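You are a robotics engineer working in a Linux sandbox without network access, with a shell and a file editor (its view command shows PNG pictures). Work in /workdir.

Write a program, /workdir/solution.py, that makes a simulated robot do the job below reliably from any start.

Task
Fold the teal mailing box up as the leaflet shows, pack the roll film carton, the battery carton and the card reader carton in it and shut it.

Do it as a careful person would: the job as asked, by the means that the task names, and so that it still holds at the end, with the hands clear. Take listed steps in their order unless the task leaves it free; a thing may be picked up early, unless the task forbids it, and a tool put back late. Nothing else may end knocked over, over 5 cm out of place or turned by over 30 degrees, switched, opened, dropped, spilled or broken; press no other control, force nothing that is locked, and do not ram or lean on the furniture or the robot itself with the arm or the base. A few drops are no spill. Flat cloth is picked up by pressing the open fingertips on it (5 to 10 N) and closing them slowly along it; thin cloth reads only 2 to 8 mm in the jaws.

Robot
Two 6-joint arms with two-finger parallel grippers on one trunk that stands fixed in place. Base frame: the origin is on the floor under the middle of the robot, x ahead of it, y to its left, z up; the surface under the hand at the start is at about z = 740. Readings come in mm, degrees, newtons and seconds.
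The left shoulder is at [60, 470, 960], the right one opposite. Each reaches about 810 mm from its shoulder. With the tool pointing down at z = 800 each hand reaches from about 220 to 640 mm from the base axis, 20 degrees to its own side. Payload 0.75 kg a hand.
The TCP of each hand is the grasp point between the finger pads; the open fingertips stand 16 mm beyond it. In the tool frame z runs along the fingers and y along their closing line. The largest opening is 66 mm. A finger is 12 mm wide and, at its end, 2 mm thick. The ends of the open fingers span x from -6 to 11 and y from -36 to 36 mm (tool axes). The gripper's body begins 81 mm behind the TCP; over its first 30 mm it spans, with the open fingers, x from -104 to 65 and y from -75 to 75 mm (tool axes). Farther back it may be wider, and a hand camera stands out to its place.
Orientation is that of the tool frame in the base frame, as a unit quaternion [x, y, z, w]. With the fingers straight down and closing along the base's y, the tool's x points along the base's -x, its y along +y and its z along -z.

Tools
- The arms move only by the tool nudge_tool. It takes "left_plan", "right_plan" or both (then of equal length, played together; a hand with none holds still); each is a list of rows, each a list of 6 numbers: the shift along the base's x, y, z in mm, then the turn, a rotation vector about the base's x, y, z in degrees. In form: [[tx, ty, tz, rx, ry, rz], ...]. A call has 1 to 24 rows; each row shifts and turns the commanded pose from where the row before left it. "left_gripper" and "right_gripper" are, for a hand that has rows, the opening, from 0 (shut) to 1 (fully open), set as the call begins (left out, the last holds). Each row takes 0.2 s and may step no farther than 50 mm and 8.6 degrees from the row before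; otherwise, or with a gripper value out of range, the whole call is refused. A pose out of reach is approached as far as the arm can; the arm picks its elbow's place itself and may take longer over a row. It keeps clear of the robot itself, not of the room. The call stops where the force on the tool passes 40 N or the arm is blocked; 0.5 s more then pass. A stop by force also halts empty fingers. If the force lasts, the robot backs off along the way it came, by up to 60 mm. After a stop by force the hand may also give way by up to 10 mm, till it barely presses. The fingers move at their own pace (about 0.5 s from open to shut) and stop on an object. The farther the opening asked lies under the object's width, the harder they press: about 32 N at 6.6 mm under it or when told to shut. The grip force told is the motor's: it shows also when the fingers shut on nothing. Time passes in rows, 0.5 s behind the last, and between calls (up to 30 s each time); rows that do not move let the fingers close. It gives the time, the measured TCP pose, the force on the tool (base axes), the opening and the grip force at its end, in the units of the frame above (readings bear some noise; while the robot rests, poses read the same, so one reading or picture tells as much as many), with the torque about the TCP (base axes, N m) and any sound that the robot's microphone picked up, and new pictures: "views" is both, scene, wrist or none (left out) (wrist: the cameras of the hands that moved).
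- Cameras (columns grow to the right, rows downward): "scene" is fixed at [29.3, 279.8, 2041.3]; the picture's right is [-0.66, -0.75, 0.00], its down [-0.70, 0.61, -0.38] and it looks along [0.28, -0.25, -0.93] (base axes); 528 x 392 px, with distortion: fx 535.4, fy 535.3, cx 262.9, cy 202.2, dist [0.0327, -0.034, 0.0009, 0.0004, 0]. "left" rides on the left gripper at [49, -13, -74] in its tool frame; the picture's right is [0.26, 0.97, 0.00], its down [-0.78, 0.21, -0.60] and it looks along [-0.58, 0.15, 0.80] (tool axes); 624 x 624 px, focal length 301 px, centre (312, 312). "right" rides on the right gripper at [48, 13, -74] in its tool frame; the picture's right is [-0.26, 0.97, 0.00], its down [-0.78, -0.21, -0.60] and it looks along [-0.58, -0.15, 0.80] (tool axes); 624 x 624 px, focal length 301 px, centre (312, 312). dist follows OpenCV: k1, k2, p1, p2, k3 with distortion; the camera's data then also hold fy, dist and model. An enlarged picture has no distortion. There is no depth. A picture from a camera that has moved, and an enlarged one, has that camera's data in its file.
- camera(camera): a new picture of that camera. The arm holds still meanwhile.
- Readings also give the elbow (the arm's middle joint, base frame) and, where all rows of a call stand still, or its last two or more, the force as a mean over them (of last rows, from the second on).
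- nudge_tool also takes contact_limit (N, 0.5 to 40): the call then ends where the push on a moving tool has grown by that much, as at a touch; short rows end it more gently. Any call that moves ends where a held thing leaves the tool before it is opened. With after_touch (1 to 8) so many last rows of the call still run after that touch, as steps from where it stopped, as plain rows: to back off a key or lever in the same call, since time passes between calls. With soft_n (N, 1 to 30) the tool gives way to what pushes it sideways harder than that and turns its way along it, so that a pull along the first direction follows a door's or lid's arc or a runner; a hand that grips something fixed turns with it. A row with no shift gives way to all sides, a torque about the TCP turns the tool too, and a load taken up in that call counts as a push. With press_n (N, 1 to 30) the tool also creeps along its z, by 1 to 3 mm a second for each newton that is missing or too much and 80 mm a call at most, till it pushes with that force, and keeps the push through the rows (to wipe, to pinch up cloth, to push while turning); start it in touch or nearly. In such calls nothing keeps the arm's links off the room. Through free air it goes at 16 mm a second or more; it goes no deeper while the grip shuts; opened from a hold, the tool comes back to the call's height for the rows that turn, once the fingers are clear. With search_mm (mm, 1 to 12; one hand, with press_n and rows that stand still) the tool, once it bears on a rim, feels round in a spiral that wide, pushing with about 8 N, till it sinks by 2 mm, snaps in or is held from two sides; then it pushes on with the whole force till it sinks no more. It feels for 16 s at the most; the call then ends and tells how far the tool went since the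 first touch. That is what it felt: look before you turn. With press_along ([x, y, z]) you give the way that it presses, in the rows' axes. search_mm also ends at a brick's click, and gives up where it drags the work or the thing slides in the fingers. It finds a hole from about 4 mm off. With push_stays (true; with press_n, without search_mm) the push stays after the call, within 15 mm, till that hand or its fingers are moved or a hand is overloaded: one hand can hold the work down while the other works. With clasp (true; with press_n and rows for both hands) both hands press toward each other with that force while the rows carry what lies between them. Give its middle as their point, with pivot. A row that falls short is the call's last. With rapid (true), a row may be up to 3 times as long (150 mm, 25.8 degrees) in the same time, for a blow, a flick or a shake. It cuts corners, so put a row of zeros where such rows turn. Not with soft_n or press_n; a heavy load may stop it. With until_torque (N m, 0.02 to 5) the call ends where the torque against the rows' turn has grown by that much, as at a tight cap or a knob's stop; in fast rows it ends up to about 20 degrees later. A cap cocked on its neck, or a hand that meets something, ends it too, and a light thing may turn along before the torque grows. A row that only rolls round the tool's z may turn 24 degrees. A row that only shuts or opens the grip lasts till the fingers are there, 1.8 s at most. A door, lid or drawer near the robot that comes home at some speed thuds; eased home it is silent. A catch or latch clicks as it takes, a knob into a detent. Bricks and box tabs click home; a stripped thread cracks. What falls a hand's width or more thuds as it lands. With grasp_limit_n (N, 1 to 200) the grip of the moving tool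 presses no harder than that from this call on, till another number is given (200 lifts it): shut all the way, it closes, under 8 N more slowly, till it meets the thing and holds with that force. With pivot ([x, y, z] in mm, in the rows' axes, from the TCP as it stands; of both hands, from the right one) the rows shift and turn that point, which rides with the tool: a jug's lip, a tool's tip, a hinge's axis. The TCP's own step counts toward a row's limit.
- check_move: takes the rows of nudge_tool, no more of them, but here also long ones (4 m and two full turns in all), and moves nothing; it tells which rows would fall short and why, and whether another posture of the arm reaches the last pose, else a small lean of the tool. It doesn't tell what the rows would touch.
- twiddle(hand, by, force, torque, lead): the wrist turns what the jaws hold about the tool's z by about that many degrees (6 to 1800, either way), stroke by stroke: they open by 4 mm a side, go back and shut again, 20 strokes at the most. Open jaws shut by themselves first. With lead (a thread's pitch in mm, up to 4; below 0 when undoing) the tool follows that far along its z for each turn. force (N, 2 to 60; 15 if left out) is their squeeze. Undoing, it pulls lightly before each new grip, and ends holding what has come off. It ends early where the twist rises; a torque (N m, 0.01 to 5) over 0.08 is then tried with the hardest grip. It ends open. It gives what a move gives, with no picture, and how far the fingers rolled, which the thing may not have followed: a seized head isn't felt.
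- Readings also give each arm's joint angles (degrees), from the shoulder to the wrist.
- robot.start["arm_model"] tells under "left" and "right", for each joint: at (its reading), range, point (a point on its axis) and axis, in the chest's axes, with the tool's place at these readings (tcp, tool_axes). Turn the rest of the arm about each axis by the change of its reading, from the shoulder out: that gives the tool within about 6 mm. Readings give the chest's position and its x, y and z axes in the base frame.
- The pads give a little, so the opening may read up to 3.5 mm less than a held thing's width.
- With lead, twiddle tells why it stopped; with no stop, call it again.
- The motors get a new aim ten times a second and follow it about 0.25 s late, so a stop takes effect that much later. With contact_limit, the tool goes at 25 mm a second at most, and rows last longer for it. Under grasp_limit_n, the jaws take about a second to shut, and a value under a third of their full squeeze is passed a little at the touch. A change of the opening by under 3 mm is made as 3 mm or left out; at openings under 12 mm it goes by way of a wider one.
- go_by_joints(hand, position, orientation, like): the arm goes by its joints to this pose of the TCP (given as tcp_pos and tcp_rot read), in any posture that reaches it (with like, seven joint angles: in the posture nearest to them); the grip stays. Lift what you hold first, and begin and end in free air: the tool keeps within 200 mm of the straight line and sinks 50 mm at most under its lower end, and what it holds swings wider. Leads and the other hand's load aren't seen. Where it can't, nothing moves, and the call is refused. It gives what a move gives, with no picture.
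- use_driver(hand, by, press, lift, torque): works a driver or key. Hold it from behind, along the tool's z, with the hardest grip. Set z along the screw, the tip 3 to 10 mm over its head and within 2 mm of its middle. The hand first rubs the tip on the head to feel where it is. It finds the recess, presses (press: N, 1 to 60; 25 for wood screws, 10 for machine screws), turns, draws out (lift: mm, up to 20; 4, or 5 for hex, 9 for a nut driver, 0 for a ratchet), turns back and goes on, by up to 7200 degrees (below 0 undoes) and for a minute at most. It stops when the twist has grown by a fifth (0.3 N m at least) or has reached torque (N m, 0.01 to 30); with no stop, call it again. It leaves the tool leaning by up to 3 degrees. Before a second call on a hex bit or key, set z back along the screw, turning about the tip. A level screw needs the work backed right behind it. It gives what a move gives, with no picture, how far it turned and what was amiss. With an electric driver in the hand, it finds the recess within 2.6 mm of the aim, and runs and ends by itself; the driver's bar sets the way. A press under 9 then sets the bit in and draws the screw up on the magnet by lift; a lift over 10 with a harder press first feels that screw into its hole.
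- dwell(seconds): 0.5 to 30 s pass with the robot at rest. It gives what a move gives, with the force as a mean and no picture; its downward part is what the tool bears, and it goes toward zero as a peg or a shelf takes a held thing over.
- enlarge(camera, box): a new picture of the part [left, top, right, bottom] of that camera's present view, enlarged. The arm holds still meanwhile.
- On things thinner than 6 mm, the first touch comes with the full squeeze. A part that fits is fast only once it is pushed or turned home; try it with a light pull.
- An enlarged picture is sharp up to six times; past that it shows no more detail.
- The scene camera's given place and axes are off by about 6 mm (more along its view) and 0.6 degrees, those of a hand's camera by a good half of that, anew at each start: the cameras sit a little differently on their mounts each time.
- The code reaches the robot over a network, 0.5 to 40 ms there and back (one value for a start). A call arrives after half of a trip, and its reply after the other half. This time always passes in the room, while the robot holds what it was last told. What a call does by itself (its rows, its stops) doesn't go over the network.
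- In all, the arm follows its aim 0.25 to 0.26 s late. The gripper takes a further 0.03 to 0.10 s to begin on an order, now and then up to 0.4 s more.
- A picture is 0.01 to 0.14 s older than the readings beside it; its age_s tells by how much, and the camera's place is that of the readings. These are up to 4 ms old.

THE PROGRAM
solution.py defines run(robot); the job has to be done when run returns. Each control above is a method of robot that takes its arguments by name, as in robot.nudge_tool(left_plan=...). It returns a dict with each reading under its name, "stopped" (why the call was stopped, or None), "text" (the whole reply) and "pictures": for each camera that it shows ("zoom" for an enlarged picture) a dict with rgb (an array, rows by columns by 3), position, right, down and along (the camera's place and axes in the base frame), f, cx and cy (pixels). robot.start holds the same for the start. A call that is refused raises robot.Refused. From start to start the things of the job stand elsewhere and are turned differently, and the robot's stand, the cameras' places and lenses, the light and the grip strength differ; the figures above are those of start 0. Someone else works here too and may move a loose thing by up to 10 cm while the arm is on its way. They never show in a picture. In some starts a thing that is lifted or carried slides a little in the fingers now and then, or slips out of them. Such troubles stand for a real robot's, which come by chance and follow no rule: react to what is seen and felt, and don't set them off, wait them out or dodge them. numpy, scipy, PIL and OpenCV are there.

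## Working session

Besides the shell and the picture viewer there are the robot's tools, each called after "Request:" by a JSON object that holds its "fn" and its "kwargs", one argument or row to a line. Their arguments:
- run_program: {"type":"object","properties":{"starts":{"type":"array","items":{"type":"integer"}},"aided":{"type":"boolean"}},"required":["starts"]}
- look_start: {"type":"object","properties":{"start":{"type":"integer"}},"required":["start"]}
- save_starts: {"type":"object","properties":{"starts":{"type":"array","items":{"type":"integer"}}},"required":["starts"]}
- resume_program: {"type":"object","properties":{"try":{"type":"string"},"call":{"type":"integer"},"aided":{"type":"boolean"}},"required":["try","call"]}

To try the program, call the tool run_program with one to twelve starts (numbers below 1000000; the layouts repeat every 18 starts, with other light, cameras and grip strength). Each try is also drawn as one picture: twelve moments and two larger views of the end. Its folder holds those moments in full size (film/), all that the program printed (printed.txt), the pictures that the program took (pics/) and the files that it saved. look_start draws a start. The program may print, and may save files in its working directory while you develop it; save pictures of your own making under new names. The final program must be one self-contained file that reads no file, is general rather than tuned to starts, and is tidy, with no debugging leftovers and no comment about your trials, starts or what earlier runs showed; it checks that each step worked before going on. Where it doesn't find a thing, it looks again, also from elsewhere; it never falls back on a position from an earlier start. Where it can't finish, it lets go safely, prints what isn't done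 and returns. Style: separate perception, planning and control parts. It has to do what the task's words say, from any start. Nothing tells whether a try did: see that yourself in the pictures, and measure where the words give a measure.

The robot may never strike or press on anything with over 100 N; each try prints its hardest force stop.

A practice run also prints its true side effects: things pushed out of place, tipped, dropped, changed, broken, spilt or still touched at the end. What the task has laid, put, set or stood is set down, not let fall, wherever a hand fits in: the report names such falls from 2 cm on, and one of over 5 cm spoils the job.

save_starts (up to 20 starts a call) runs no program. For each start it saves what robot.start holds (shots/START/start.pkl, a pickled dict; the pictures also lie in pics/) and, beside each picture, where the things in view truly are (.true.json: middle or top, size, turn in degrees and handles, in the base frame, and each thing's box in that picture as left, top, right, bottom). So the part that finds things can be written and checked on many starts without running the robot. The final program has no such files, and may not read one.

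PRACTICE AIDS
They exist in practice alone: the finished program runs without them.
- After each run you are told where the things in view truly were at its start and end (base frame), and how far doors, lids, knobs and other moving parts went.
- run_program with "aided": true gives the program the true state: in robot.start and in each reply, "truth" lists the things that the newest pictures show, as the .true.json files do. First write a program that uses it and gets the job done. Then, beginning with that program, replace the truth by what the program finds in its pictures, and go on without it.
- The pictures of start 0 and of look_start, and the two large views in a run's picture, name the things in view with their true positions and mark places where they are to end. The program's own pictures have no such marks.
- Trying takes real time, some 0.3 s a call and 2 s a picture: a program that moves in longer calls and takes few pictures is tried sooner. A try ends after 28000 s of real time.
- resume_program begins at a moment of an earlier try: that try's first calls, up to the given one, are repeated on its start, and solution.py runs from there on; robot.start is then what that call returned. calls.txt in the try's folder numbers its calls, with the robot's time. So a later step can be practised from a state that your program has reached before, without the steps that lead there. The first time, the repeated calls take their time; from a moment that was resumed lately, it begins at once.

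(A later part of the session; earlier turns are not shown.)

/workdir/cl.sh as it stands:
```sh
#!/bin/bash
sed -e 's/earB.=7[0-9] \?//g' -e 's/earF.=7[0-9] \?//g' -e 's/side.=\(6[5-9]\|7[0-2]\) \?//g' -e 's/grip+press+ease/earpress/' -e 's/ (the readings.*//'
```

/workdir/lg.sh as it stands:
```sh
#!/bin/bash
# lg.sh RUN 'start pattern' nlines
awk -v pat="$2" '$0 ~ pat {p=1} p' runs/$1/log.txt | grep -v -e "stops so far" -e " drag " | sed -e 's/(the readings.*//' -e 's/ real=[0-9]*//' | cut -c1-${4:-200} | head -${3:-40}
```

```bash
cd /workdir && for s in 4 6 9 13 14; do echo "#### $s"; grep -E '^==|PRINT|!!' runs/054_start$s/log.txt | cut -c1-150 | awk '{print}' | head -70; done
```

```text
#### 4
== #21 t=61 real=67 sliding the box 0 (array([308., 155.]), 7)
== #33 t=92 real=108 sliding the box 0 (array([308., 155.]), 7)
== #42 t=114 real=132 lifting the right side wall 1
== #51 t=134 real=157 folding the right side wall 1
== #62 t=160 real=185 sliding the box 0 (array([395., 155.]), 7)
== #73 t=186 real=212 sliding the box 0 (array([395., 155.]), 7)
== #82 t=208 real=233 lifting the left side wall 1
== #91 t=227 real=255 sliding the box 0 (array([395., 155.]), 7)
== #102 t=251 real=278 folding the left side wall 1
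== #113 t=278 real=306 folding the left front ear 1
== #125 t=308 real=346 folding the left back ear 1
== #138 t=339 real=391 standing the left side wall 1
== #150 t=368 real=421 sliding the box 0 (array([315., 172.]), 0)
== #163 t=394 real=448 folding the right front ear 1
== #173 t=421 real=486 folding the right back ear 1
== #183 t=446 real=525 standing the right side wall 1
== #195 t=472 real=563 lifting the inner wall 1
== #204 t=494 real=589 sliding the box 0 (array([320., 110.]), -10)
== #213 t=516 real=615 creasing the inner wall 1
== #224 t=540 real=650 raising the front wall 1
== #236 t=567 real=688 locking the inner wall 1
PRINT While locking the inner wall: there is no room for the left hand
== #276 t=641 real=783 sliding the box 0 (array([320., 110.]), -10)
PRINT While sliding the box: the hands can't slide the card
== #279 t=646 real=790 sliding the box 0 (array([319.6, 129.3]), -8)
PRINT While sliding the box: the hands can't slide the card
== #282 t=650 real=796 sliding the box 0 (array([319.4, 138.9]), -7)
PRINT While sliding the box: the hands can't slide the card
== #285 t=654 real=803 locking the inner wall 2
PRINT While locking the inner wall: the hands find no way to share the work
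== #288 t=657 real=809 sliding the box 0 (array([395., 155.]), 7)
PRINT While sliding the box: the hands can't slide the card
== #291 t=662 real=816 sliding the box 0 (array([357.1, 151.8]), 0)
PRINT While sliding the box: the hands can't slide the card
== #294 t=665 real=822 sliding the box 0 (array([338.1, 150.1]), -3)
PRINT While sliding the box: the hands can't slide the card
== #297 t=669 real=827 folding the left front ear 2
  #304 !! stopped in row 14 (right hand): the force on the tool passed its limit at 40 N (the readings are from after the stop); the commanded pose is
PRINT While folding the left front ear: a move was cut short: stopped in row 14 (right hand): the force on the tool passed its limit at 40 N (the read
== #310 t=698 real=861 sliding the box 0 (array([395., 155.]), 7)
PRINT While sliding the box: the hands can't slide the card
== #313 t=702 real=867 sliding the box 0 (array([359.4, 168.9]), -2)
PRINT While sliding the box: the hands can't slide the card
== #316 t=705 real=871 sliding the box 0 (array([341.5, 175.8]), -6)
PRINT While sliding the box: the hands can't slide the card
== #319 t=709 real=876 standing the left side wall 2
PRINT While standing the left side wall: the hands find no way to share the work
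== #322 t=712 real=880 sliding the box 0 (array([395., 155.]), 7)
PRINT While sliding the box: the hands can't slide the card
== #325 t=715 real=884 sliding the box 0 (array([359.3, 168.9]), -2)
PRINT While sliding the box: the hands can't slide the card
== #328 t=719 real=889 sliding the box 0 (array([341.5, 175.8]), -6)
PRINT While sliding the box: the hands can't slide the card
== #331 t=722 real=893 standing the left side wall 3
PRINT While standing the left side wall: the hands find no way to share the work
== #334 t=725 real=896 sliding the box 0 (array([395., 155.]), 7)
PRINT While sliding the box: the hands can't slide the card
== #337 t=729 real=901 sliding the box 0 (array([359.3, 168.9]), -2)
PRINT While sliding the box: the hands can't slide the card
== #340 t=732 real=905 sliding the box 0 (array([341.5, 175.8]), -6)
PRINT While sliding the box: the hands can't slide the card
== #343 t=735 real=910 standing the left side wall 4
PRINT While standing the left side wall: the hands find no way to share the work
== #346 t=738 real=914 sliding the box 0 (array([395., 155.]), 7)
PRINT While sliding the box: the hands can't slide the card
== #349 t=742 real=920 sliding the box 0 (array([359.3, 168.9]), -2)
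PRINT While sliding the box: the hands can't slide the card
== #352 t=745 real=925 sliding the box 0 (array([341.5, 175.8]), -6)
PRINT While sliding the box: the hands can't slide the card
== #355 t=749 real=930 standing the left side wall 5
#### 6
== #20 t=59 real=59 sliding the box 0 (array([308., 155.]), 7)
== #28 t=84 real=93 sliding the box 0 (array([308., 155.]), 7)
== #40 t=108 real=124 lifting the right side wall 1
== #49 t=129 real=150 sliding the box 0 (array([308., 155.]), 7)
== #59 t=154 real=175 folding the right side wall 1
== #70 t=181 real=206 sliding the box 0 (array([395., 155.]), 7)
PRINT While sliding the box: the box has been moved
== #78 t=203 real=229 sliding the box 0 (array([349.2, 156. ]), 6)
PRINT While sliding the box: the box has been moved
== #85 t=222 real=249 sliding the box 0 (array([326.2, 156.5]), 5)
PRINT While sliding the box: the box has been moved
== #93 t=243 real=268 lifting the left side wall 1
PRINT While lifting the left side wall: the hands find no way to share the work
== #96 t=246 real=272 sliding the box 0 (array([395., 155.]), 7)
PRINT While sliding the box: the box has been moved
== #104 t=266 real=292 sliding the box 0 (array([349.2, 156. ]), 6)
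== #116 t=292 real=319 sliding the box 0 (array([395., 155.]), 7)
== #128 t=318 real=350 sliding the box 0 (array([395., 155.]), 7)
== #140 t=343 real=385 lifting the left side wall 2
== #149 t=364 real=412 sliding the box 0 (array([395., 155.]), 7)
== #161 t=390 real=439 folding the left side wall 1
== #172 t=417 real=468 folding the left front ear 1
== #183 t=446 real=514 folding the left back ear 1
== #193 t=471 real=554 standing the left side wall 1
== #205 t=498 real=593 sliding the box 0 (array([315., 172.]), 0)
== #217 t=525 real=625 folding the right front ear 1
== #228 t=554 real=668 folding the right back ear 1
== #239 t=580 real=705 standing the right side wall 1
== #251 t=608 real=736 lifting the inner wall 1
== #261 t=631 real=760 sliding the box 0 (array([320., 110.]), -10)
== #273 t=659 real=791 creasing the inner wall 1
  #280 !! stopped in row 10 (right hand): the force on the tool passed its limit at 40 N (the readings are from after the stop); the commanded pose is
PRINT While creasing the inner wall: a move was cut short: stopped in row 10 (right hand): the force on the tool passed its limit at 40 N (the reading
== #285 t=683 real=825 sliding the box 0 (array([320., 110.]), -10)
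== #294 t=707 real=855 creasing the inner wall 2
== #305 t=732 real=887 raising the front wall 1
== #317 t=760 real=918 locking the inner wall 1
PRINT While locking the inner wall: TEST abort
== #358 t=836 real=1020 sliding the box 0 (array([320., 110.]), -10)
PRINT While sliding the box: the hands can't slide the card
== #361 t=842 real=1026 sliding the box 0 (array([323.5, 116.5]), -8)
PRINT While sliding the box: the hands can't slide the card
== #364 t=845 real=1030 sliding the box 0 (array([325.3, 119.8]), -7)
PRINT While sliding the box: the hands can't slide the card
== #367 t=849 real=1036 locking the inner wall 2
  #404 !! left hand out of reach, approached as far as the arm can: row 1 (row 1: the arm would meet the robot's body; short by 9.0 mm and 1.0 degrees
PRINT While locking the inner wall: a pose was out of the left hand's reach
== #412 t=927 real=1151 sliding the box 0 (array([320., 110.]), -10)
PRINT While sliding the box: the hands can't slide the card
== #415 t=933 real=1159 sliding the box 0 (array([324.4, 120.8]), -7)
PRINT While sliding the box: the hands can't slide the card
== #418 t=936 real=1164 sliding the box 0 (array([326.6, 126.1]), -6)
PRINT While sliding the box: the hands can't slide the card
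== #421 t=940 real=1171 locking the inner wall 3
PRINT While locking the inner wall: the hands find no way to share the work
== #424 t=944 real=1176 sliding the box 0 (array([320., 110.]), -10)
PRINT While sliding the box: the hands can't slide the card
== #427 t=948 real=1182 sliding the box 0 (array([324.4, 120.8]), -7)
PRINT While sliding the box: the hands can't slide the card
== #430 t=952 real=1187 sliding the box 0 (array([326.6, 126.1]), -6)
PRINT While sliding the box: the hands can't slide the card
== #433 t=956 real=1192 locking the inner wall 4
PRINT While locking the inner wall: the hands find no way to share the work
== #436 t=958 real=1197 sliding the box 0 (array([320., 110.]), -10)
PRINT While sliding the box: the hands can't slide the card
== #439 t=963 real=1203 sliding the box 0 (array([324.4, 120.8]), -7)
PRINT While sliding the box: the hands can't slide the card
== #442 t=967 real=1209 sliding the box 0 (array([326.6, 126.1]), -6)
PRINT While sliding the box: the hands can't slide the card
== #445 t=971 real=1215 locking the inner wall 5
#### 9
== #20 t=57 real=58 sliding the box 0 (array([308., 155.]), 7)
== #32 t=87 real=97 lifting the right side wall 1
== #41 t=107 real=124 folding the right side wall 1
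== #52 t=133 real=156 sliding the box 0 (array([395., 155.]), 7)
== #64 t=160 real=187 lifting the left side wall 1
== #73 t=180 real=208 folding the left side wall 1
== #84 t=207 real=242 folding the left front ear 1
== #95 t=236 real=277 folding the left back ear 1
== #106 t=262 real=305 sliding the box 0 (array([315., 172.]), 0)
== #119 t=290 real=337 folding the right front ear 1
== #129 t=316 real=375 folding the right back ear 1
== #139 t=340 real=412 standing the right side wall 1
== #151 t=367 real=438 lifting the inner wall 1
== #160 t=389 real=460 sliding the box 0 (array([320., 110.]), -10)
== #169 t=412 real=487 creasing the inner wall 1
== #180 t=437 real=529 raising the front wall 1
== #192 t=464 real=572 sliding the box 0 (array([395., 155.]), 7)
PRINT While sliding the box: the hands can't slide the card
== #195 t=468 real=578 sliding the box 0 (array([358.8, 133.4]), -1)
== #207 t=493 real=608 sliding the box 0 (array([395., 155.]), 7)
PRINT While sliding the box: the hands can't slide the card
== #210 t=497 real=614 sliding the box 0 (array([374.4, 144.1]), 1)
== #221 t=521 real=644 sliding the box 0 (array([395., 155.]), 7)
PRINT While sliding the box: the hands can't slide the card
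== #224 t=525 real=651 sliding the box 0 (array([381.4, 149.3]), 3)
PRINT While sliding the box: the hands can't slide the card
== #227 t=529 real=658 sliding the box 0 (array([374.7, 146.5]), 0)
== #238 t=553 real=692 sliding the box 0 (array([395., 155.]), 7)
PRINT While sliding the box: the hands can't slide the card
== #241 t=556 real=697 sliding the box 0 (array([384.4, 150.3]), 3)
PRINT While sliding the box: the hands can't slide the card
== #244 t=560 real=702 sliding the box 0 (array([379.1, 147.9]), 1)
== #257 t=586 real=734 standing the left side wall 1
== #269 t=613 real=759 sliding the box 0 (array([320., 110.]), -10)
PRINT While sliding the box: the hands can't slide the card
== #272 t=616 real=763 sliding the box 0 (array([360.3, 131.3]), -5)
PRINT While sliding the box: the hands can't slide the card
== #275 t=620 real=768 sliding the box 0 (array([380.4, 141.9]), -2)
PRINT While sliding the box: the hands can't slide the card
== #278 t=623 real=773 locking the inner wall 1
PRINT While locking the inner wall: the hands find no way to share the work
== #281 t=626 real=777 sliding the box 0 (array([320., 110.]), -10)
PRINT While sliding the box: the hands can't slide the card
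== #284 t=630 real=782 sliding the box 0 (array([360.2, 131.3]), -5)
PRINT While sliding the box: the hands can't slide the card
== #287 t=634 real=788 sliding the box 0 (array([380.4, 141.9]), -2)
PRINT While sliding the box: the hands can't slide the card
== #290 t=638 real=793 locking the inner wall 2
PRINT While locking the inner wall: the hands find no way to share the work
== #293 t=640 real=797 sliding the box 0 (array([320., 110.]), -10)
PRINT While sliding the box: the hands can't slide the card
== #296 t=644 real=804 sliding the box 0 (array([360.2, 131.3]), -5)
PRINT While sliding the box: the hands can't slide the card
== #299 t=648 real=810 sliding the box 0 (array([380.4, 141.9]), -2)
PRINT While sliding the box: the hands can't slide the card
== #302 t=652 real=816 locking the inner wall 3
PRINT While locking the inner wall: the hands find no way to share the work
== #305 t=655 real=821 sliding the box 0 (array([320., 110.]), -10)
PRINT While sliding the box: the hands can't slide the card
== #308 t=659 real=829 sliding the box 0 (array([360.2, 131.3]), -5)
PRINT While sliding the box: the hands can't slide the card
== #311 t=663 real=835 sliding the box 0 (array([380.4, 141.9]), -2)
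PRINT While sliding the box: the hands can't slide the card
== #314 t=666 real=840 locking the inner wall 4
PRINT While locking the inner wall: the hands find no way to share the work
== #317 t=669 real=845 sliding the box 0 (array([320., 110.]), -10)
PRINT While sliding the box: the hands can't slide the card
== #320 t=673 real=851 sliding the box 0 (array([360.2, 131.3]), -5)
PRINT While sliding the box: the hands can't slide the card
== #323 t=676 real=857 sliding the box 0 (array([380.4, 141.9]), -2)
#### 13
== #20 t=60 real=64 sliding the box 0 (array([308., 155.]), 7)
== #29 t=88 real=96 lifting the right side wall 1
== #38 t=110 real=122 folding the right side wall 1
== #49 t=138 real=153 sliding the box 0 (array([395., 155.]), 7)
== #63 t=168 real=186 lifting the left side wall 1
== #72 t=191 real=212 sliding the box 0 (array([395., 155.]), 7)
== #83 t=218 real=240 folding the left side wall 1
== #94 t=245 real=272 folding the left front ear 1
== #105 t=274 real=304 folding the left back ear 1
== #116 t=301 real=339 standing the left side wall 1
== #128 t=329 real=381 sliding the box 0 (array([315., 172.]), 0)
== #142 t=357 real=411 folding the right front ear 1
== #155 t=391 real=446 folding the right back ear 1
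== #168 t=421 real=489 standing the right side wall 1
== #180 t=451 real=534 lifting the inner wall 1
== #191 t=478 real=570 sliding the box 0 (array([320., 110.]), -10)
== #200 t=500 real=597 creasing the inner wall 1
== #211 t=527 real=638 raising the front wall 1
== #223 t=556 real=681 locking the inner wall 1
  #251 !! stopped in row 2 (right hand): the force on the tool passed its limit at 40 N (the readings are from after the stop); the commanded pose is 
PRINT While locking the inner wall: a move was cut short: stopped in row 2 (right hand): the force on the tool passed its limit at 40 N (the readings 
== #260 t=625 real=766 sliding the box 0 (array([395., 155.]), 7)
PRINT While sliding the box: the hands can't slide the card
== #263 t=631 real=774 sliding the box 0 (array([357.6, 147.5]), 0)
PRINT While sliding the box: the hands can't slide the card
== #266 t=636 real=780 sliding the box 0 (array([339. , 143.8]), -3)
PRINT While sliding the box: the hands can't slide the card
== #269 t=639 real=786 folding the left front ear 2
PRINT While folding the left front ear: the hands find no way to share the work
== #272 t=644 real=795 sliding the box 0 (array([320., 110.]), -10)
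PRINT While sliding the box: the hands can't slide the card
== #275 t=648 real=802 sliding the box 0 (array([320.1, 125. ]), -8)
PRINT While sliding the box: the hands can't slide the card
== #278 t=652 real=809 sliding the box 0 (array([320.2, 132.5]), -7)
PRINT While sliding the box: the hands can't slide the card
== #281 t=656 real=815 locking the inner wall 2
PRINT While locking the inner wall: the hands find no way to share the work
== #284 t=658 real=820 sliding the box 0 (array([320., 110.]), -10)
PRINT While sliding the box: the hands can't slide the card
== #287 t=662 real=825 sliding the box 0 (array([320.1, 125. ]), -8)
PRINT While sliding the box: the hands can't slide the card
== #290 t=666 real=832 sliding the box 0 (array([320.1, 132.6]), -7)
PRINT While sliding the box: the hands can't slide the card
== #293 t=670 real=837 locking the inner wall 3
PRINT While locking the inner wall: the hands find no way to share the work
== #296 t=672 real=841 sliding the box 0 (array([320., 110.]), -10)
PRINT While sliding the box: the hands can't slide the card
== #299 t=676 real=847 sliding the box 0 (array([320.1, 125. ]), -8)
PRINT While sliding the box: the hands can't slide the card
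== #302 t=680 real=853 sliding the box 0 (array([320.1, 132.6]), -7)
PRINT While sliding the box: the hands can't slide the card
== #305 t=683 real=858 locking the inner wall 4
PRINT While locking the inner wall: the hands find no way to share the work
== #308 t=686 real=862 sliding the box 0 (array([320., 110.]), -10)
PRINT While sliding the box: the hands can't slide the card
== #311 t=690 real=867 sliding the box 0 (array([320.1, 125. ]), -8)
PRINT While sliding the box: the hands can't slide the card
== #314 t=694 real=872 sliding the box 0 (array([320.1, 132.5]), -7)
PRINT While sliding the box: the hands can't slide the card
== #317 t=697 real=877 locking the inner wall 5
PRINT While locking the inner wall: the hands find no way to share the work
PRINT Not done: locking the inner wall, lifting the right wing, folding the right wing, lifting the left wing, folding the left wing, lifting the lid 
#### 14
== #20 t=57 real=59 sliding the box 0 (array([308., 155.]), 7)
== #28 t=81 real=89 sliding the box 0 (array([308., 155.]), 7)
== #39 t=106 real=123 lifting the right side wall 1
== #48 t=126 real=147 folding the right side wall 1
== #59 t=153 real=178 sliding the box 0 (array([395., 155.]), 7)
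== #70 t=179 real=206 sliding the box 0 (array([395., 155.]), 7)
== #82 t=204 real=235 lifting the left side wall 1
== #91 t=224 real=258 sliding the box 0 (array([395., 155.]), 7)
== #100 t=246 real=280 folding the left side wall 1
== #111 t=272 real=308 folding the left front ear 1
== #122 t=300 real=343 folding the left back ear 1
== #132 t=325 real=378 sliding the box 0 (array([315., 172.]), 0)
== #145 t=352 real=412 folding the right front ear 1
== #155 t=380 real=444 folding the right back ear 1
== #166 t=407 real=472 standing the right side wall 1
== #178 t=433 real=505 lifting the inner wall 1
== #187 t=455 real=539 sliding the box 0 (array([320., 110.]), -10)
== #199 t=482 real=578 creasing the inner wall 1
== #210 t=508 real=613 raising the front wall 1
== #222 t=534 real=650 locking the inner wall 1
PRINT While locking the inner wall: TEST abort
== #261 t=598 real=743 sliding the box 0 (array([320., 110.]), -10)
PRINT While sliding the box: the hands can't slide the card
== #264 t=603 real=748 sliding the box 0 (array([323.7, 118.1]), -9)
PRINT While sliding the box: the hands can't slide the card
== #267 t=606 real=754 sliding the box 0 (array([325.5, 122.2]), -9)
PRINT While sliding the box: the hands can't slide the card
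== #270 t=610 real=759 locking the inner wall 2
  #298 !! stopped in row 2 (right hand): the held thing left the tool; the commanded pose is now the measured one
  #309 !! heard: click, click
== #320 t=692 real=878 sliding the box 0 (array([320., 110.]), -10)
== #328 t=714 real=899 locking the inner wall 3
PRINT While locking the inner wall: the hands find no way to share the work
== #331 t=717 real=903 sliding the box 0 (array([335.,  50.]), 10)
== #341 t=740 real=923 lifting the right wing 1
== #350 t=759 real=946 folding the right wing 1
== #361 t=787 real=982 sliding the box 0 (array([345.,  60.]), -20)
== #371 t=809 real=1004 lifting the left wing 1
== #380 t=830 real=1028 folding the left wing 1
== #391 t=858 real=1058 sliding the box 0 (array([330.,  43.]), 0)
== #404 t=884 real=1090 lifting the lid flap 1
PRINT While lifting the lid flap: the edge has slipped out of the fingers
== #413 t=902 real=1115 sliding the box 0 (array([345.,  60.]), -20)
== #423 t=924 real=1143 lifting the left wing 2
== #432 t=942 real=1168 folding the left wing 2
== #443 t=969 real=1198 sliding the box 0 (array([330.,  43.]), 0)
== #453 t=991 real=1221 lifting the lid flap 2
== #462 t=1008 real=1246 folding the lid flap 1
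== #472 t=1032 real=1277 squaring the right back ear 1
== #482 t=1068 real=1331 sliding the box 0 (array([330.,  43.]), 0)
== #492 t=1090 real=1355 squaring the left back ear 1
== #502 t=1120 real=1402 raising the back wall 1
== #514 t=1148 real=1460 packing the roll film carton 1
PRINT While packing the roll film carton: a finger has landed on something
== #522 t=1160 real=1480 packing the roll film carton 2
PRINT While packing the roll film carton: a finger has landed on something
== #530 t=1173 real=1498 packing the roll film carton 3
== #547 t=1202 real=1534 packing the battery carton 1
== #564 t=1228 real=1565 packing the card reader carton 1
PRINT While packing the card reader carton: no hand can take the carton to the box
== #568 t=1233 real=1573 packing the card reader carton 2
PRINT While packing the card reader carton: no hand can take the carton to the box
== #572 t=1238 real=1582 packing the card reader carton 3
PRINT While packing the card reader carton: no hand can take the carton to the box
== #576 t=1244 real=1592 packing the card reader carton 4
PRINT While packing the card reader carton: no hand can take the carton to the box
== #580 t=1251 real=1601 packing the card reader carton 5
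PRINT While packing the card reader carton: no hand can take the carton to the box
PRINT Not done: packing the card reader carton, shutting the lid
```

```bash
cd /workdir && ./lg.sh 054_start4 '== #236' 42 210 | ./cl.sh; echo; ./lg.sh 054_start13 '== #223' 36 210 | ./cl.sh
```

```text
== #236 t=567 locking the inner wall 1
  worth 5.2
  #239 press L[-1 29 6] e[-2 4 1] F[2 -0 17] o0.0 T 312 113 -8 front=24 inner=47 
  #240 press_harder L[-1 29 5] e[-2 4 1] F[1 -0 22] o0.0 T 312 113 -8 front=24 inner=47 
  #242 tip R[45 -133 60] e[-1 1 4] F[-6 -13 1] o23.9 T 312 113 -8 front=35 inner=58 top=3
  #243 tip R[45 -111 73] e[-2 -1 2] F[-6 -14 0] o43.4 T 312 113 -8 front=56 inner=64 top=5
  #244 tip R[45 -62 61] e[-1 1 5] F[-7 -13 8] o65.0 T 312 113 -8 front=96 inner=66 earFL=117 earFR=117 top=5
  #247 earpress L[-53 87 49] e[-0 4 2] F[1 -2 4] o26.0 T 312 113 -8 front=96 inner=68 earFL=118 earFR=119 top=5
  #248 earpress L[-53 87 48] e[-0 3 1] F[-2 1 2] o2.9 T 312 113 -8 front=96 inner=69 earBL=69 earFL=118 earFR=119 top=5
  #249 earpress L[-43 86 40] e[1 2 2] F[7 -6 -9] o2.1 T 312 113 -8 front=96 inner=69 earFL=139 sideL=81 earFR=118 top=6
  #250 earpress L[-43 86 41] e[1 2 3] F[-1 -0 2] o26.0 T 313 113 -8 front=95 inner=70 earFL=111 sideL=75 earFR=118 top=6
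  #254 earpress L[55 84 52] e[-1 2 3] F[1 -1 4] o26.0 T 313 113 -8 front=95 inner=73 earFL=110 earFR=119 top=6
  #255 earpress L[55 84 51] e[-1 3 2] F[-2 2 5] o2.6 T 313 113 -8 front=94 inner=73 earFL=110 earFR=119 top=6
  #256 earpress L[43 84 43] e[-0 2 5] F[-6 3 -6] o1.8 T 313 114 -7 front=92 inner=74 earFL=108 earFR=130 sideR=85 top=8
  #257 earpress L[44 84 43] e[1 3 5] F[0 -1 -3] o25.7 T 313 114 -7 front=92 inner=75 earFL=107 earFR=98 sideR=77 top=8
  #261 press L[0 104 4] e[-0 4 1] F[2 -0 24] o0.0 T 313 114 -7 front=91 inner=78 earFL=106 earFR=96 sideR=78 top=8
  #262 press_harder L[-0 104 4] e[-0 4 1] F[1 -0 27] o0.0 T 313 114 -7 front=91 inner=79 earFL=106 earFR=96 sideR=78 top=8
  #263 roll_front R[47 -59 55] e[1 -3 6] F[-8 -21 13] o63.4 T 313 114 -7 front=92 inner=77 earFL=109 earFR=99 sideR=78 top=11
  #264 roll_front R[49 -55 53] e[2 -0 17] F[-9 -23 22] o63.2 T 313 114 -7 front=92 inner=76 earFL=110 earFR=100 sideR=78 top=14
  #265 roll_front R[48 -50 53] e[2 5 29] F[-10 -23 26] o53.3 T 313 115 -7 front=92 inner=77 earFL=110 earFR=100 sideR=79 top=14
  #266 roll_front R[48 -47 54] e[2 9 36] F[-11 -25 26] o44.7 T 313 115 -7 front=92 inner=82 earFL=109 earFR=99 sideR=79 top=11
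  #267 roll_front R[48 -48 54] e[2 13 36] F[-8 -16 19] o43.2 T 313 115 -7 front=92 inner=92 earFL=108 earFR=97 sideR=79 top=2
  #268 pinch R[48 -53 57] e[2 15 37] F[-7 -15 20] o32.5 T 313 115 -7 front=92 inner=96 earFL=107 earFR=96 sideR=80
  #271 undo R[51 -47 52] e[5 10 34] F[4 10 14] o41.6 T 318 128 -7 front=92 inner=91 earFL=108 sideL=84 earFR=98 sideR=81 top=10
  #272 undo R[51 -47 49] e[4 6 23] F[7 13 7] o55.4 T 319 134 -7 front=91 inner=92 earFL=107 sideL=84 earFR=97 sideR=81 top=10
  #273 undo R[43 -101 101] e[-3 0 -1] F[7 16 -2] o63.4 T 315 148 -7 front=55 inner=56 
PRINT While locking the inner wall: there is no room for the left hand
  #276 fit 0.80 as 0.05 box [319.1 148.6] -6.5 front=52 top=25 inner=45 sideL=75 earFL=85 | T 315 148 -7 
== #276 t=641 sliding the box 0 (array([320., 110.]), -10)
PRINT While sliding the box: the hands can't slide the card
  #279 fit 0.80 as 0.05 box [319.2 148.5] -6.5 front=52 top=25 inner=45 sideL=75 earFL=85 | T 315 148 -7 
== #279 t=646 sliding the box 0 (array([319.6, 129.3]), -8)
PRINT While sliding the box: the hands can't slide the card
  #282 fit 0.80 as 0.05 box [319.2 148.5] -6.5 front=52 top=25 inner=45 sideL=75 earFL=85 | T 315 148 -7 
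== #282 t=650 sliding the box 0 (array([319.4, 138.9]), -7)
PRINT While sliding the box: the hands can't slide the card
  #285 fit 0.80 as 0.05 box [319.2 148.5] -6.5 front=52 top=25 inner=45 sideL=74 earFL=85 | T 315 148 -7 
== #285 t=654 locking the inner wall 2
PRINT While locking the inner wall: the hands find no way to share the work
  #288 fit 0.86 as 0.03 box [319.1 148.5] -6.5 front=53 top=20 inner=38 sideL=75 earFL=50 | T 315 148 -7 
== #288 t=657 sliding the box 0 (array([395., 155.]), 7)
PRINT While sliding the box: the hands can't slide the card

== #223 t=556 locking the inner wall 1
  worth 4.4
  #226 press L[-1 31 4] e[-2 1 1] F[4 -3 21] o0.0 T 317 112 -9 front=24 inner=46 
  #227 press_harder L[-1 31 4] e[-2 1 1] F[2 1 24] o0.0 T 317 112 -9 front=24 inner=46 
  #229 tip R[47 -133 59] e[1 2 3] F[-5 -12 0] o23.9 T 317 112 -9 front=36 inner=58 top=3
  #230 tip R[47 -112 72] e[1 -0 1] F[-6 -15 2] o43.3 T 317 112 -9 front=58 inner=62 top=5
  #231 tip R[48 -65 63] e[2 -2 6] F[-9 -24 13] o62.5 T 317 112 -9 front=99 inner=56 earFL=118 earFR=118 top=9
  #234 earpress L[-56 82 52] e[-1 0 3] F[1 -2 4] o26.0 T 318 114 -9 front=98 inner=62 earFL=119 earFR=119 top=8
  #235 earpress L[-55 82 51] e[0 1 2] F[4 -1 8] o2.7 T 318 114 -9 front=98 inner=63 earFL=120 earFR=120 top=8
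  #236 earpress L[-45 82 42] e[-2 1 4] F[4 -4 -2] o2.3 T 319 115 -8 front=97 inner=64 earFL=152 sideL=82 earFR=118 top=10
  #237 earpress L[-45 82 42] e[-2 1 4] F[-1 -1 -0] o26.2 T 319 115 -8 front=97 inner=67 earFL=118 earFR=120 top=8
  #241 earpress L[55 83 51] e[-1 1 2] F[2 -2 4] o26.2 T 319 115 -8 front=97 inner=68 earFL=120 earFR=121 top=8
  #242 earpress L[54 85 48] e[-1 3 -1] F[2 0 8] o2.7 T 319 115 -8 front=97 inner=69 earFL=120 earFR=120 sideR=73 top=8
  #243 earpress L[45 85 43] e[2 4 5] F[-2 3 -4] o2.3 T 318 115 -8 front=96 inner=69 earFL=120 earFR=148 sideR=81 top=9
  #244 earpress L[44 83 43] e[1 2 5] F[-2 1 -3] o26.2 T 318 115 -8 front=96 inner=70 earFL=120 earFR=118 sideR=74 top=8
  #248 press L[-0 102 3] e[-0 2 0] F[1 4 28] o0.0 T 318 115 -8 front=96 inner=71 earFL=120 earFR=119 sideR=74 top=8
  #249 press_harder L[-0 102 3] e[-0 2 0] F[-2 2 27] o0.0 T 318 115 -8 front=96 inner=71 earFL=120 earFR=119 sideR=74 top=8
  #250 roll_front R[50 -59 56] e[4 -3 7] F[-8 -24 15] o62.5 T 319 115 -8 front=98 inner=68 earFL=124 earFR=129 sideR=74 top=12
  #251 !! stopped in row 2 (right hand): the force on the tool passed its limit at 40 N 
  #251 roll_front R[52 -54 56] e[6 1 20] F[3 5 4] o63.8 T 320 116 -7 front=98 inner=70 earFL=126 earFR=127 sideR=74 top=11
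  #253 undo R[53 -45 58] e[7 11 40] F[-7 -23 26] o41.0 T 321 114 -7 front=98 inner=70 earFL=127 sideL=76 earFR=128 sideR=75 top=12
  #254 undo R[52 -46 56] e[6 8 29] F[6 13 10] o56.2 T 322 121 -7 front=97 inner=71 earFL=127 sideL=76 earFR=128 sideR=75 top=12
  #255 undo R[45 -102 98] e[-1 -1 -4] F[5 14 -2] o64.2 T 317 135 -7 front=56 inner=47 earFL=80 top=2
PRINT While locking the inner wall: a move was cut short: stopped in row 2 (right hand): the force on the tool passed its limit at 40 N 
  #260 fit 0.78 as 0.11 box [320.2 140. ] -6.2 front=39 top=22 inner=44 sideL=85 earFL=54 | T 317 135 -7 
== #260 t=625 sliding the box 0 (array([395., 155.]), 7)
PRINT While sliding the box: the hands can't slide the card
  #263 fit 0.82 as 0.03 box [320.2 140. ] -6.2 front=41 top=22 inner=44 earFL=82 | T 317 135 -7 
== #263 t=631 sliding the box 0 (array([357.6, 147.5]), 0)
PRINT While sliding the box: the hands can't slide the card
  #266 fit 0.82 as 0.03 box [320.3 140.1] -6.2 front=41 top=22 inner=44 earFL=82 | T 317 135 -7 
== #266 t=636 sliding the box 0 (array([339. , 143.8]), -3)
PRINT While sliding the box: the hands can't slide the card
  #269 fit 0.82 as 0.03 box [320.3 140.1] -6.2 front=41 top=22 inner=43 earFL=82 | T 317 135 -7 
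== #269 t=639 folding the left front ear 2
PRINT While folding the left front ear: the hands find no way to share the work
```

```bash
cd /workdir && for s in 2 8 11 14 6; do echo "### $s"; ./lg.sh 054_start$s 'locking the inner wall 1' 30 190 | ./cl.sh | grep -v -e press_harder -e worth | awk '/earpress/{n++; if(n%4==1||n%4==2) next} {print}' | sed -e 's/ T [0-9]* [0-9]* -\?[0-9]*//' | head -17; done
```

```text
### 2
== #212 t=511 locking the inner wall 1
  #215 press L[-0 30 4] e[-0 -0 1] F[-0 4 22] o0.0 front=25 inner=45 sideL=64 
  #218 tip R[49 -130 64] e[2 3 6] F[-5 -11 1] o23.6 front=39 inner=57 sideL=64 top=3
  #219 tip R[48 -108 76] e[2 1 4] F[-4 -12 0] o43.4 front=56 inner=65 sideL=64 top=5
  #220 tip R[48 -62 64] e[2 1 7] F[-5 -8 9] o64.8 front=90 inner=70 earFL=112 earFR=110 top=6
  #225 earpress L[-40 82 36] e[3 -1 -2] F[10 -7 -2] o1.8/1 front=90 inner=73 earFL=90 sideL=91 earFR=112 top=7
  #226 earpress L[-40 81 37] e[3 -2 -1] F[2 -1 -0] o25.8 front=90 inner=74 earFL=91 sideL=79 earFR=112 top=7
  #232 earpress L[41 82 37] e[-2 1 -1] F[-4 1 -7] o1.8 front=89 inner=81 earFL=89 earFR=90 sideR=91 top=7
  #233 earpress L[41 83 37] e[-2 1 -1] F[-1 0 -0] o25.8 front=89 inner=81 earFL=89 earFR=89 sideR=78 top=7
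  #237 press L[1 100 4] e[1 0 1] F[-1 3 28] o0.0 front=88 inner=84 earFL=89 earFR=89 sideR=78 top=8
  #239 roll_front R[48 -57 51] e[2 -1 2] F[-6 -15 7] o64.2 front=91 inner=84 earFL=94 earFR=94 sideR=78 top=9
  #240 roll_front R[50 -52 46] e[4 3 11] F[-2 -5 14] o64.2 front=91 inner=89 earFL=93 earFR=93 sideR=79 top=9
  #241 roll_front R[50 -50 41] e[4 6 16] F[-3 -9 14] o54.8 front=91 inner=101 earFL=91 earFR=91 sideR=80 top=6
  #242 roll_front R[50 -53 37] e[4 4 19] F[-5 -14 17] o44.4 front=90 inner=107 earFL=90 earFR=90 sideR=81 top=10
  #243 roll_front R[50 -55 35] e[3 6 18] F[-5 -12 12] o39.2 front=90 inner=110 earFL=90 earFR=90 sideR=82 top=13
  #244 pinch R[49 -59 34] e[3 9 15] F[-1 -4 6] o33.6 front=90 inner=113 earFL=90 earFR=90 sideR=83 top=18
  #246 lean_on R[49 -64 32] e[3 4 12] F[3 6 13] o24.0 front=90 inner=117 earFL=90 earFR=90 sideR=85 top=29
### 8
== #261 t=624 locking the inner wall 1
  #264 press L[-2 28 4] e[-2 -2 1] F[-1 3 20] o0.0 front=24 inner=45 
  #267 tip R[45 -134 62] e[-1 0 5] F[-5 -11 0] o24.0 front=36 inner=57 top=3
  #268 tip R[46 -110 76] e[-0 -0 5] F[-6 -13 2] o43.6 front=54 inner=65 top=5
  #269 tip R[46 -63 64] e[-0 0 7] F[-4 -9 9] o65.2 front=85 inner=76 earFL=107 earFR=107 top=7
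  #274 earpress L[-42 77 35] e[1 -3 -3] F[7 -7 -8] o2.0/1 front=87 inner=77 earFL=89 sideL=88 earFR=111 top=7
  #275 earpress L[-43 77 37] e[0 -2 -1] F[7 -6 -6] o26.0 front=86 inner=77 earFL=89 sideL=77 earFR=111 top=7
  #281 earpress L[41 81 36] e[-2 -1 -2] F[-2 2 -7] o2.0/1 front=86 inner=83 earFL=89 earFR=90 sideR=91 top=7
  #282 earpress L[42 80 37] e[-1 -2 -1] F[-2 0 -6] o26.0 front=86 inner=83 earFL=88 earFR=88 sideR=78 top=8
  #286 press L[2 97 4] e[1 -3 1] F[1 0 24] o0.0 front=86 inner=86 earFL=88 earFR=88 sideR=78 top=8
  #288 roll_front R[46 -58 50] e[-0 -2 1] F[-5 -14 7] o64.4 front=92 inner=86 earFL=97 earFR=97 sideR=79 top=8
  #289 roll_front R[47 -54 48] e[1 1 12] F[-7 -14 17] o64.0 front=92 inner=86 earFL=98 earFR=98 sideR=80 top=10
  #290 roll_front R[47 -50 46] e[0 5 21] F[-5 -12 18] o54.8 front=91 inner=92 earFL=96 earFR=96 sideR=80 top=8
  #291 roll_front R[47 -51 44] e[1 6 26] F[-8 -18 21] o48.4 front=91 inner=102 earFL=94 earFR=94 sideR=81 top=4
  #292 roll_front R[49 -59 35] e[2 2 18] F[-5 -15 14] o31.2 front=90 inner=117 earFL=90 earFR=90 sideR=84 top=14
  #293 pinch R[49 -62 35] e[2 6 15] F[-0 -3 9] o25.2 front=90 inner=118 earFL=90 earFR=90 sideR=85 top=24
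  #295 lean_on R[48 -67 30] e[2 1 10] F[-1 -7 10] o16.0 front=90 inner=124 earFL=90 sideL=87 earFR=90 sideR=87 top=39
### 11
== #232 t=564 locking the inner wall 1
  #235 press L[-0 25 5] e[-2 -1 0] F[3 0 17] o0.0 front=25 inner=47 
  #238 tip R[48 -131 61] e[1 2 3] F[-6 -13 2] o23.7 front=38 inner=58 top=3
  #239 tip R[47 -109 72] e[1 1 1] F[-6 -15 1] o43.5 front=57 inner=65 top=5
  #240 tip R[48 -60 61] e[1 3 5] F[-7 -13 7] o65.1 front=93 inner=71 earFL=115 earFR=116 top=6
  #245 earpress L[-44 81 36] e[-1 -1 -2] F[6 -6 -9] o1.8 front=92 inner=71 earFL=122 sideL=86 earFR=117 top=9
  #246 earpress L[-44 82 38] e[-1 -0 0] F[5 -3 -5] o25.8 front=92 inner=72 earFL=100 sideL=80 earFR=117 top=8
  #252 earpress L[40 82 36] e[-3 1 -3] F[-2 0 -7] o1.8 front=90 inner=82 earFL=90 earFR=90 sideR=91 top=8
  #253 earpress L[41 81 38] e[-2 1 -0] F[2 -2 -5] o25.8 front=89 inner=83 earFL=89 earFR=89 sideR=78 top=8
  #257 press L[-0 100 4] e[-0 -0 1] F[2 3 26] o0.0 front=89 inner=85 earFL=89 earFR=89 sideR=78 top=8
  #259 roll_front R[48 -57 49] e[2 -1 0] F[-7 -18 8] o64.2 front=91 inner=87 earFL=92 earFR=92 sideR=79 top=8
  #260 roll_front R[49 -53 43] e[3 2 8] F[-6 -14 13] o64.5 front=91 inner=93 earFL=92 earFR=92 sideR=79 top=8
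  #261 roll_front R[49 -50 40] e[3 5 15] F[-7 -15 16] o54.6 front=91 inner=98 earFL=91 earFR=91 sideR=80 top=10
  #262 roll_front R[49 -51 37] e[3 6 19] F[-9 -21 19] o45.0 front=90 inner=106 earFL=90 earFR=90 sideR=81 top=10
  #263 roll_front R[49 -54 35] e[3 8 17] F[-6 -12 13] o39.3 front=90 inner=110 earFL=90 earFR=90 sideR=82 top=13
  #264 pinch R[48 -58 34] e[2 9 15] F[-1 -2 7] o31.5 front=90 inner=114 earFL=90 earFR=90 sideR=84 top=20
  #266 lean_on R[48 -63 31] e[2 4 11] F[6 10 18] o21.3 front=90 inner=117 earFL=90 sideL=86 earFR=90 sideR=86 top=34
### 14
== #222 t=534 locking the inner wall 1
  #225 press L[1 28 4] e[1 -2 1] F[2 -0 26] o0.0 front=25 inner=46 sideL=64 
  #228 tip R[46 -132 60] e[-0 2 3] F[-5 -11 1] o23.7 front=38 inner=58 sideL=64 top=3
  #229 tip R[47 -109 73] e[0 1 2] F[-6 -14 0] o43.5 front=58 inner=66 sideL=64 top=5
  #230 tip R[47 -62 62] e[1 1 5] F[-5 -11 8] o64.8 front=93 inner=69 earFL=116 earFR=114 top=6
  #235 earpress L[-43 81 37] e[0 -1 -1] F[8 -7 0] o2.1 front=93 inner=70 earFL=136 sideL=85 earFR=116 top=8
  #236 earpress L[-43 81 38] e[0 -0 -0] F[6 -5 -4] o25.8 front=93 inner=71 earFL=103 sideL=78 earFR=116 top=8
  #241 earpress L[41 82 34] e[-2 1 -4] F[-1 0 -8] o1.8 front=90 inner=82 earFL=93 earFR=90 sideR=91 top=8
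  #242 earpress L[42 82 36] e[-1 1 -2] F[3 -2 -6] o25.8 front=90 inner=82 earFL=93 earFR=90 sideR=78 top=8
  #245 press L[1 99 4] e[0 -1 1] F[-4 4 34] o0.0 front=89 inner=84 earFL=92 earFR=89 sideR=78 top=8
  #247 roll_front R[49 -56 51] e[2 -0 2] F[-5 -16 8] o64.2 front=91 inner=85 earFL=95 earFR=92 sideR=78 top=9
  #248 roll_front R[50 -51 46] e[3 4 10] F[-0 -4 14] o64.2 front=91 inner=89 earFL=95 earFR=92 sideR=79 top=9
  #249 roll_front R[50 -48 42] e[4 7 18] F[-3 -12 15] o54.9 front=91 inner=97 earFL=93 earFR=91 sideR=80 top=8
  #250 roll_front R[50 -51 37] e[4 6 20] F[-1 -5 20] o44.7 front=90 inner=107 earFL=90 earFR=90 sideR=81 top=10
  #251 roll_front R[50 -53 35] e[4 8 17] F[-1 -5 12] o40.2 front=90 inner=110 earFL=90 earFR=90 sideR=82 top=13
  #252 pinch R[48 -58 34] e[2 9 15] F[5 14 13] o32.7 front=90 inner=113 earFL=90 earFR=90 sideR=84 top=19
  #254 lean_on R[48 -63 31] e[2 4 11] F[5 13 17] o22.2 front=90 inner=118 earFL=90 earFR=90 sideR=86 top=33
### 6
== #317 t=760 locking the inner wall 1
  #320 press L[-0 27 5] e[0 1 -0] F[2 1 20] o0.0 front=24 inner=46 
  #323 tip R[47 -132 62] e[1 1 4] F[-6 -13 1] o23.6 front=36 inner=58 top=3
  #324 tip R[46 -108 74] e[0 1 3] F[-6 -14 1] o43.4 front=55 inner=66 top=5
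  #325 tip R[47 -62 62] e[0 0 6] F[-6 -11 9] o65.1 front=87 inner=74 earFL=109 earFR=108 top=7
  #330 earpress L[-41 69 37] e[0 2 -1] F[6 -5 -4] o0.0 front=90 inner=76 earBL=62 earFL=90 sideL=92 earFR=116 top=7
  #331 earpress L[-42 69 38] e[-0 2 -0] F[4 -4 -5] o26.0 front=90 inner=76 earBL=62 earFL=91 sideL=79 earFR=116 top=7
  #337 earpress L[42 82 39] e[-2 -1 1] F[-1 -2 -5] o1.9 front=89 inner=82 earBL=62 earFL=89 earBR=62 earFR=90 sideR=91 top=7
  #338 earpress L[44 84 39] e[0 1 1] F[-1 -0 -5] o26.0 front=89 inner=82 earBL=62 earFL=89 earBR=62 earFR=89 sideR=78 top=7
  #342 press L[2 102 3] e[2 2 0] F[2 -0 26] o0.0 front=89 inner=84 earBL=62 earFL=89 earBR=62 earFR=89 sideR=78 top=8
  #344 roll_front R[47 -57 50] e[1 -1 1] F[-6 -19 8] o64.2 front=91 inner=86 earBL=62 earFL=93 earBR=62 earFR=93 sideR=78 top=8
  #345 roll_front R[48 -54 45] e[2 1 9] F[-3 -9 16] o64.5 front=91 inner=91 earBL=62 earFL=92 earBR=62 earFR=92 sideR=79 top=8
  #346 roll_front R[49 -51 40] e[3 4 16] F[-6 -16 17] o53.6 front=91 inner=99 earBL=62 earFL=91 earBR=62 earFR=91 sideR=80 top=9
  #347 roll_front R[49 -53 37] e[3 4 20] F[-7 -19 19] o45.0 front=90 inner=106 earBL=62 earFL=90 earBR=62 earFR=90 sideR=81 top=10
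  #348 roll_front R[49 -55 36] e[2 6 18] F[-4 -12 13] o38.8 front=90 inner=111 earBL=62 earFL=90 earBR=62 earFR=90 sideR=82 top=14
  #349 pinch R[48 -59 36] e[2 9 16] F[-5 -12 6] o33.2 front=90 inner=113 earBL=62 earFL=90 earBR=62 earFR=90 sideR=83 top=18
  #351 lean_on R[47 -63 33] e[1 5 13] F[1 -1 12] o24.8 front=90 inner=116 earBL=62 earFL=90 earBR=62 earFR=90 sideR=85 top=30
```

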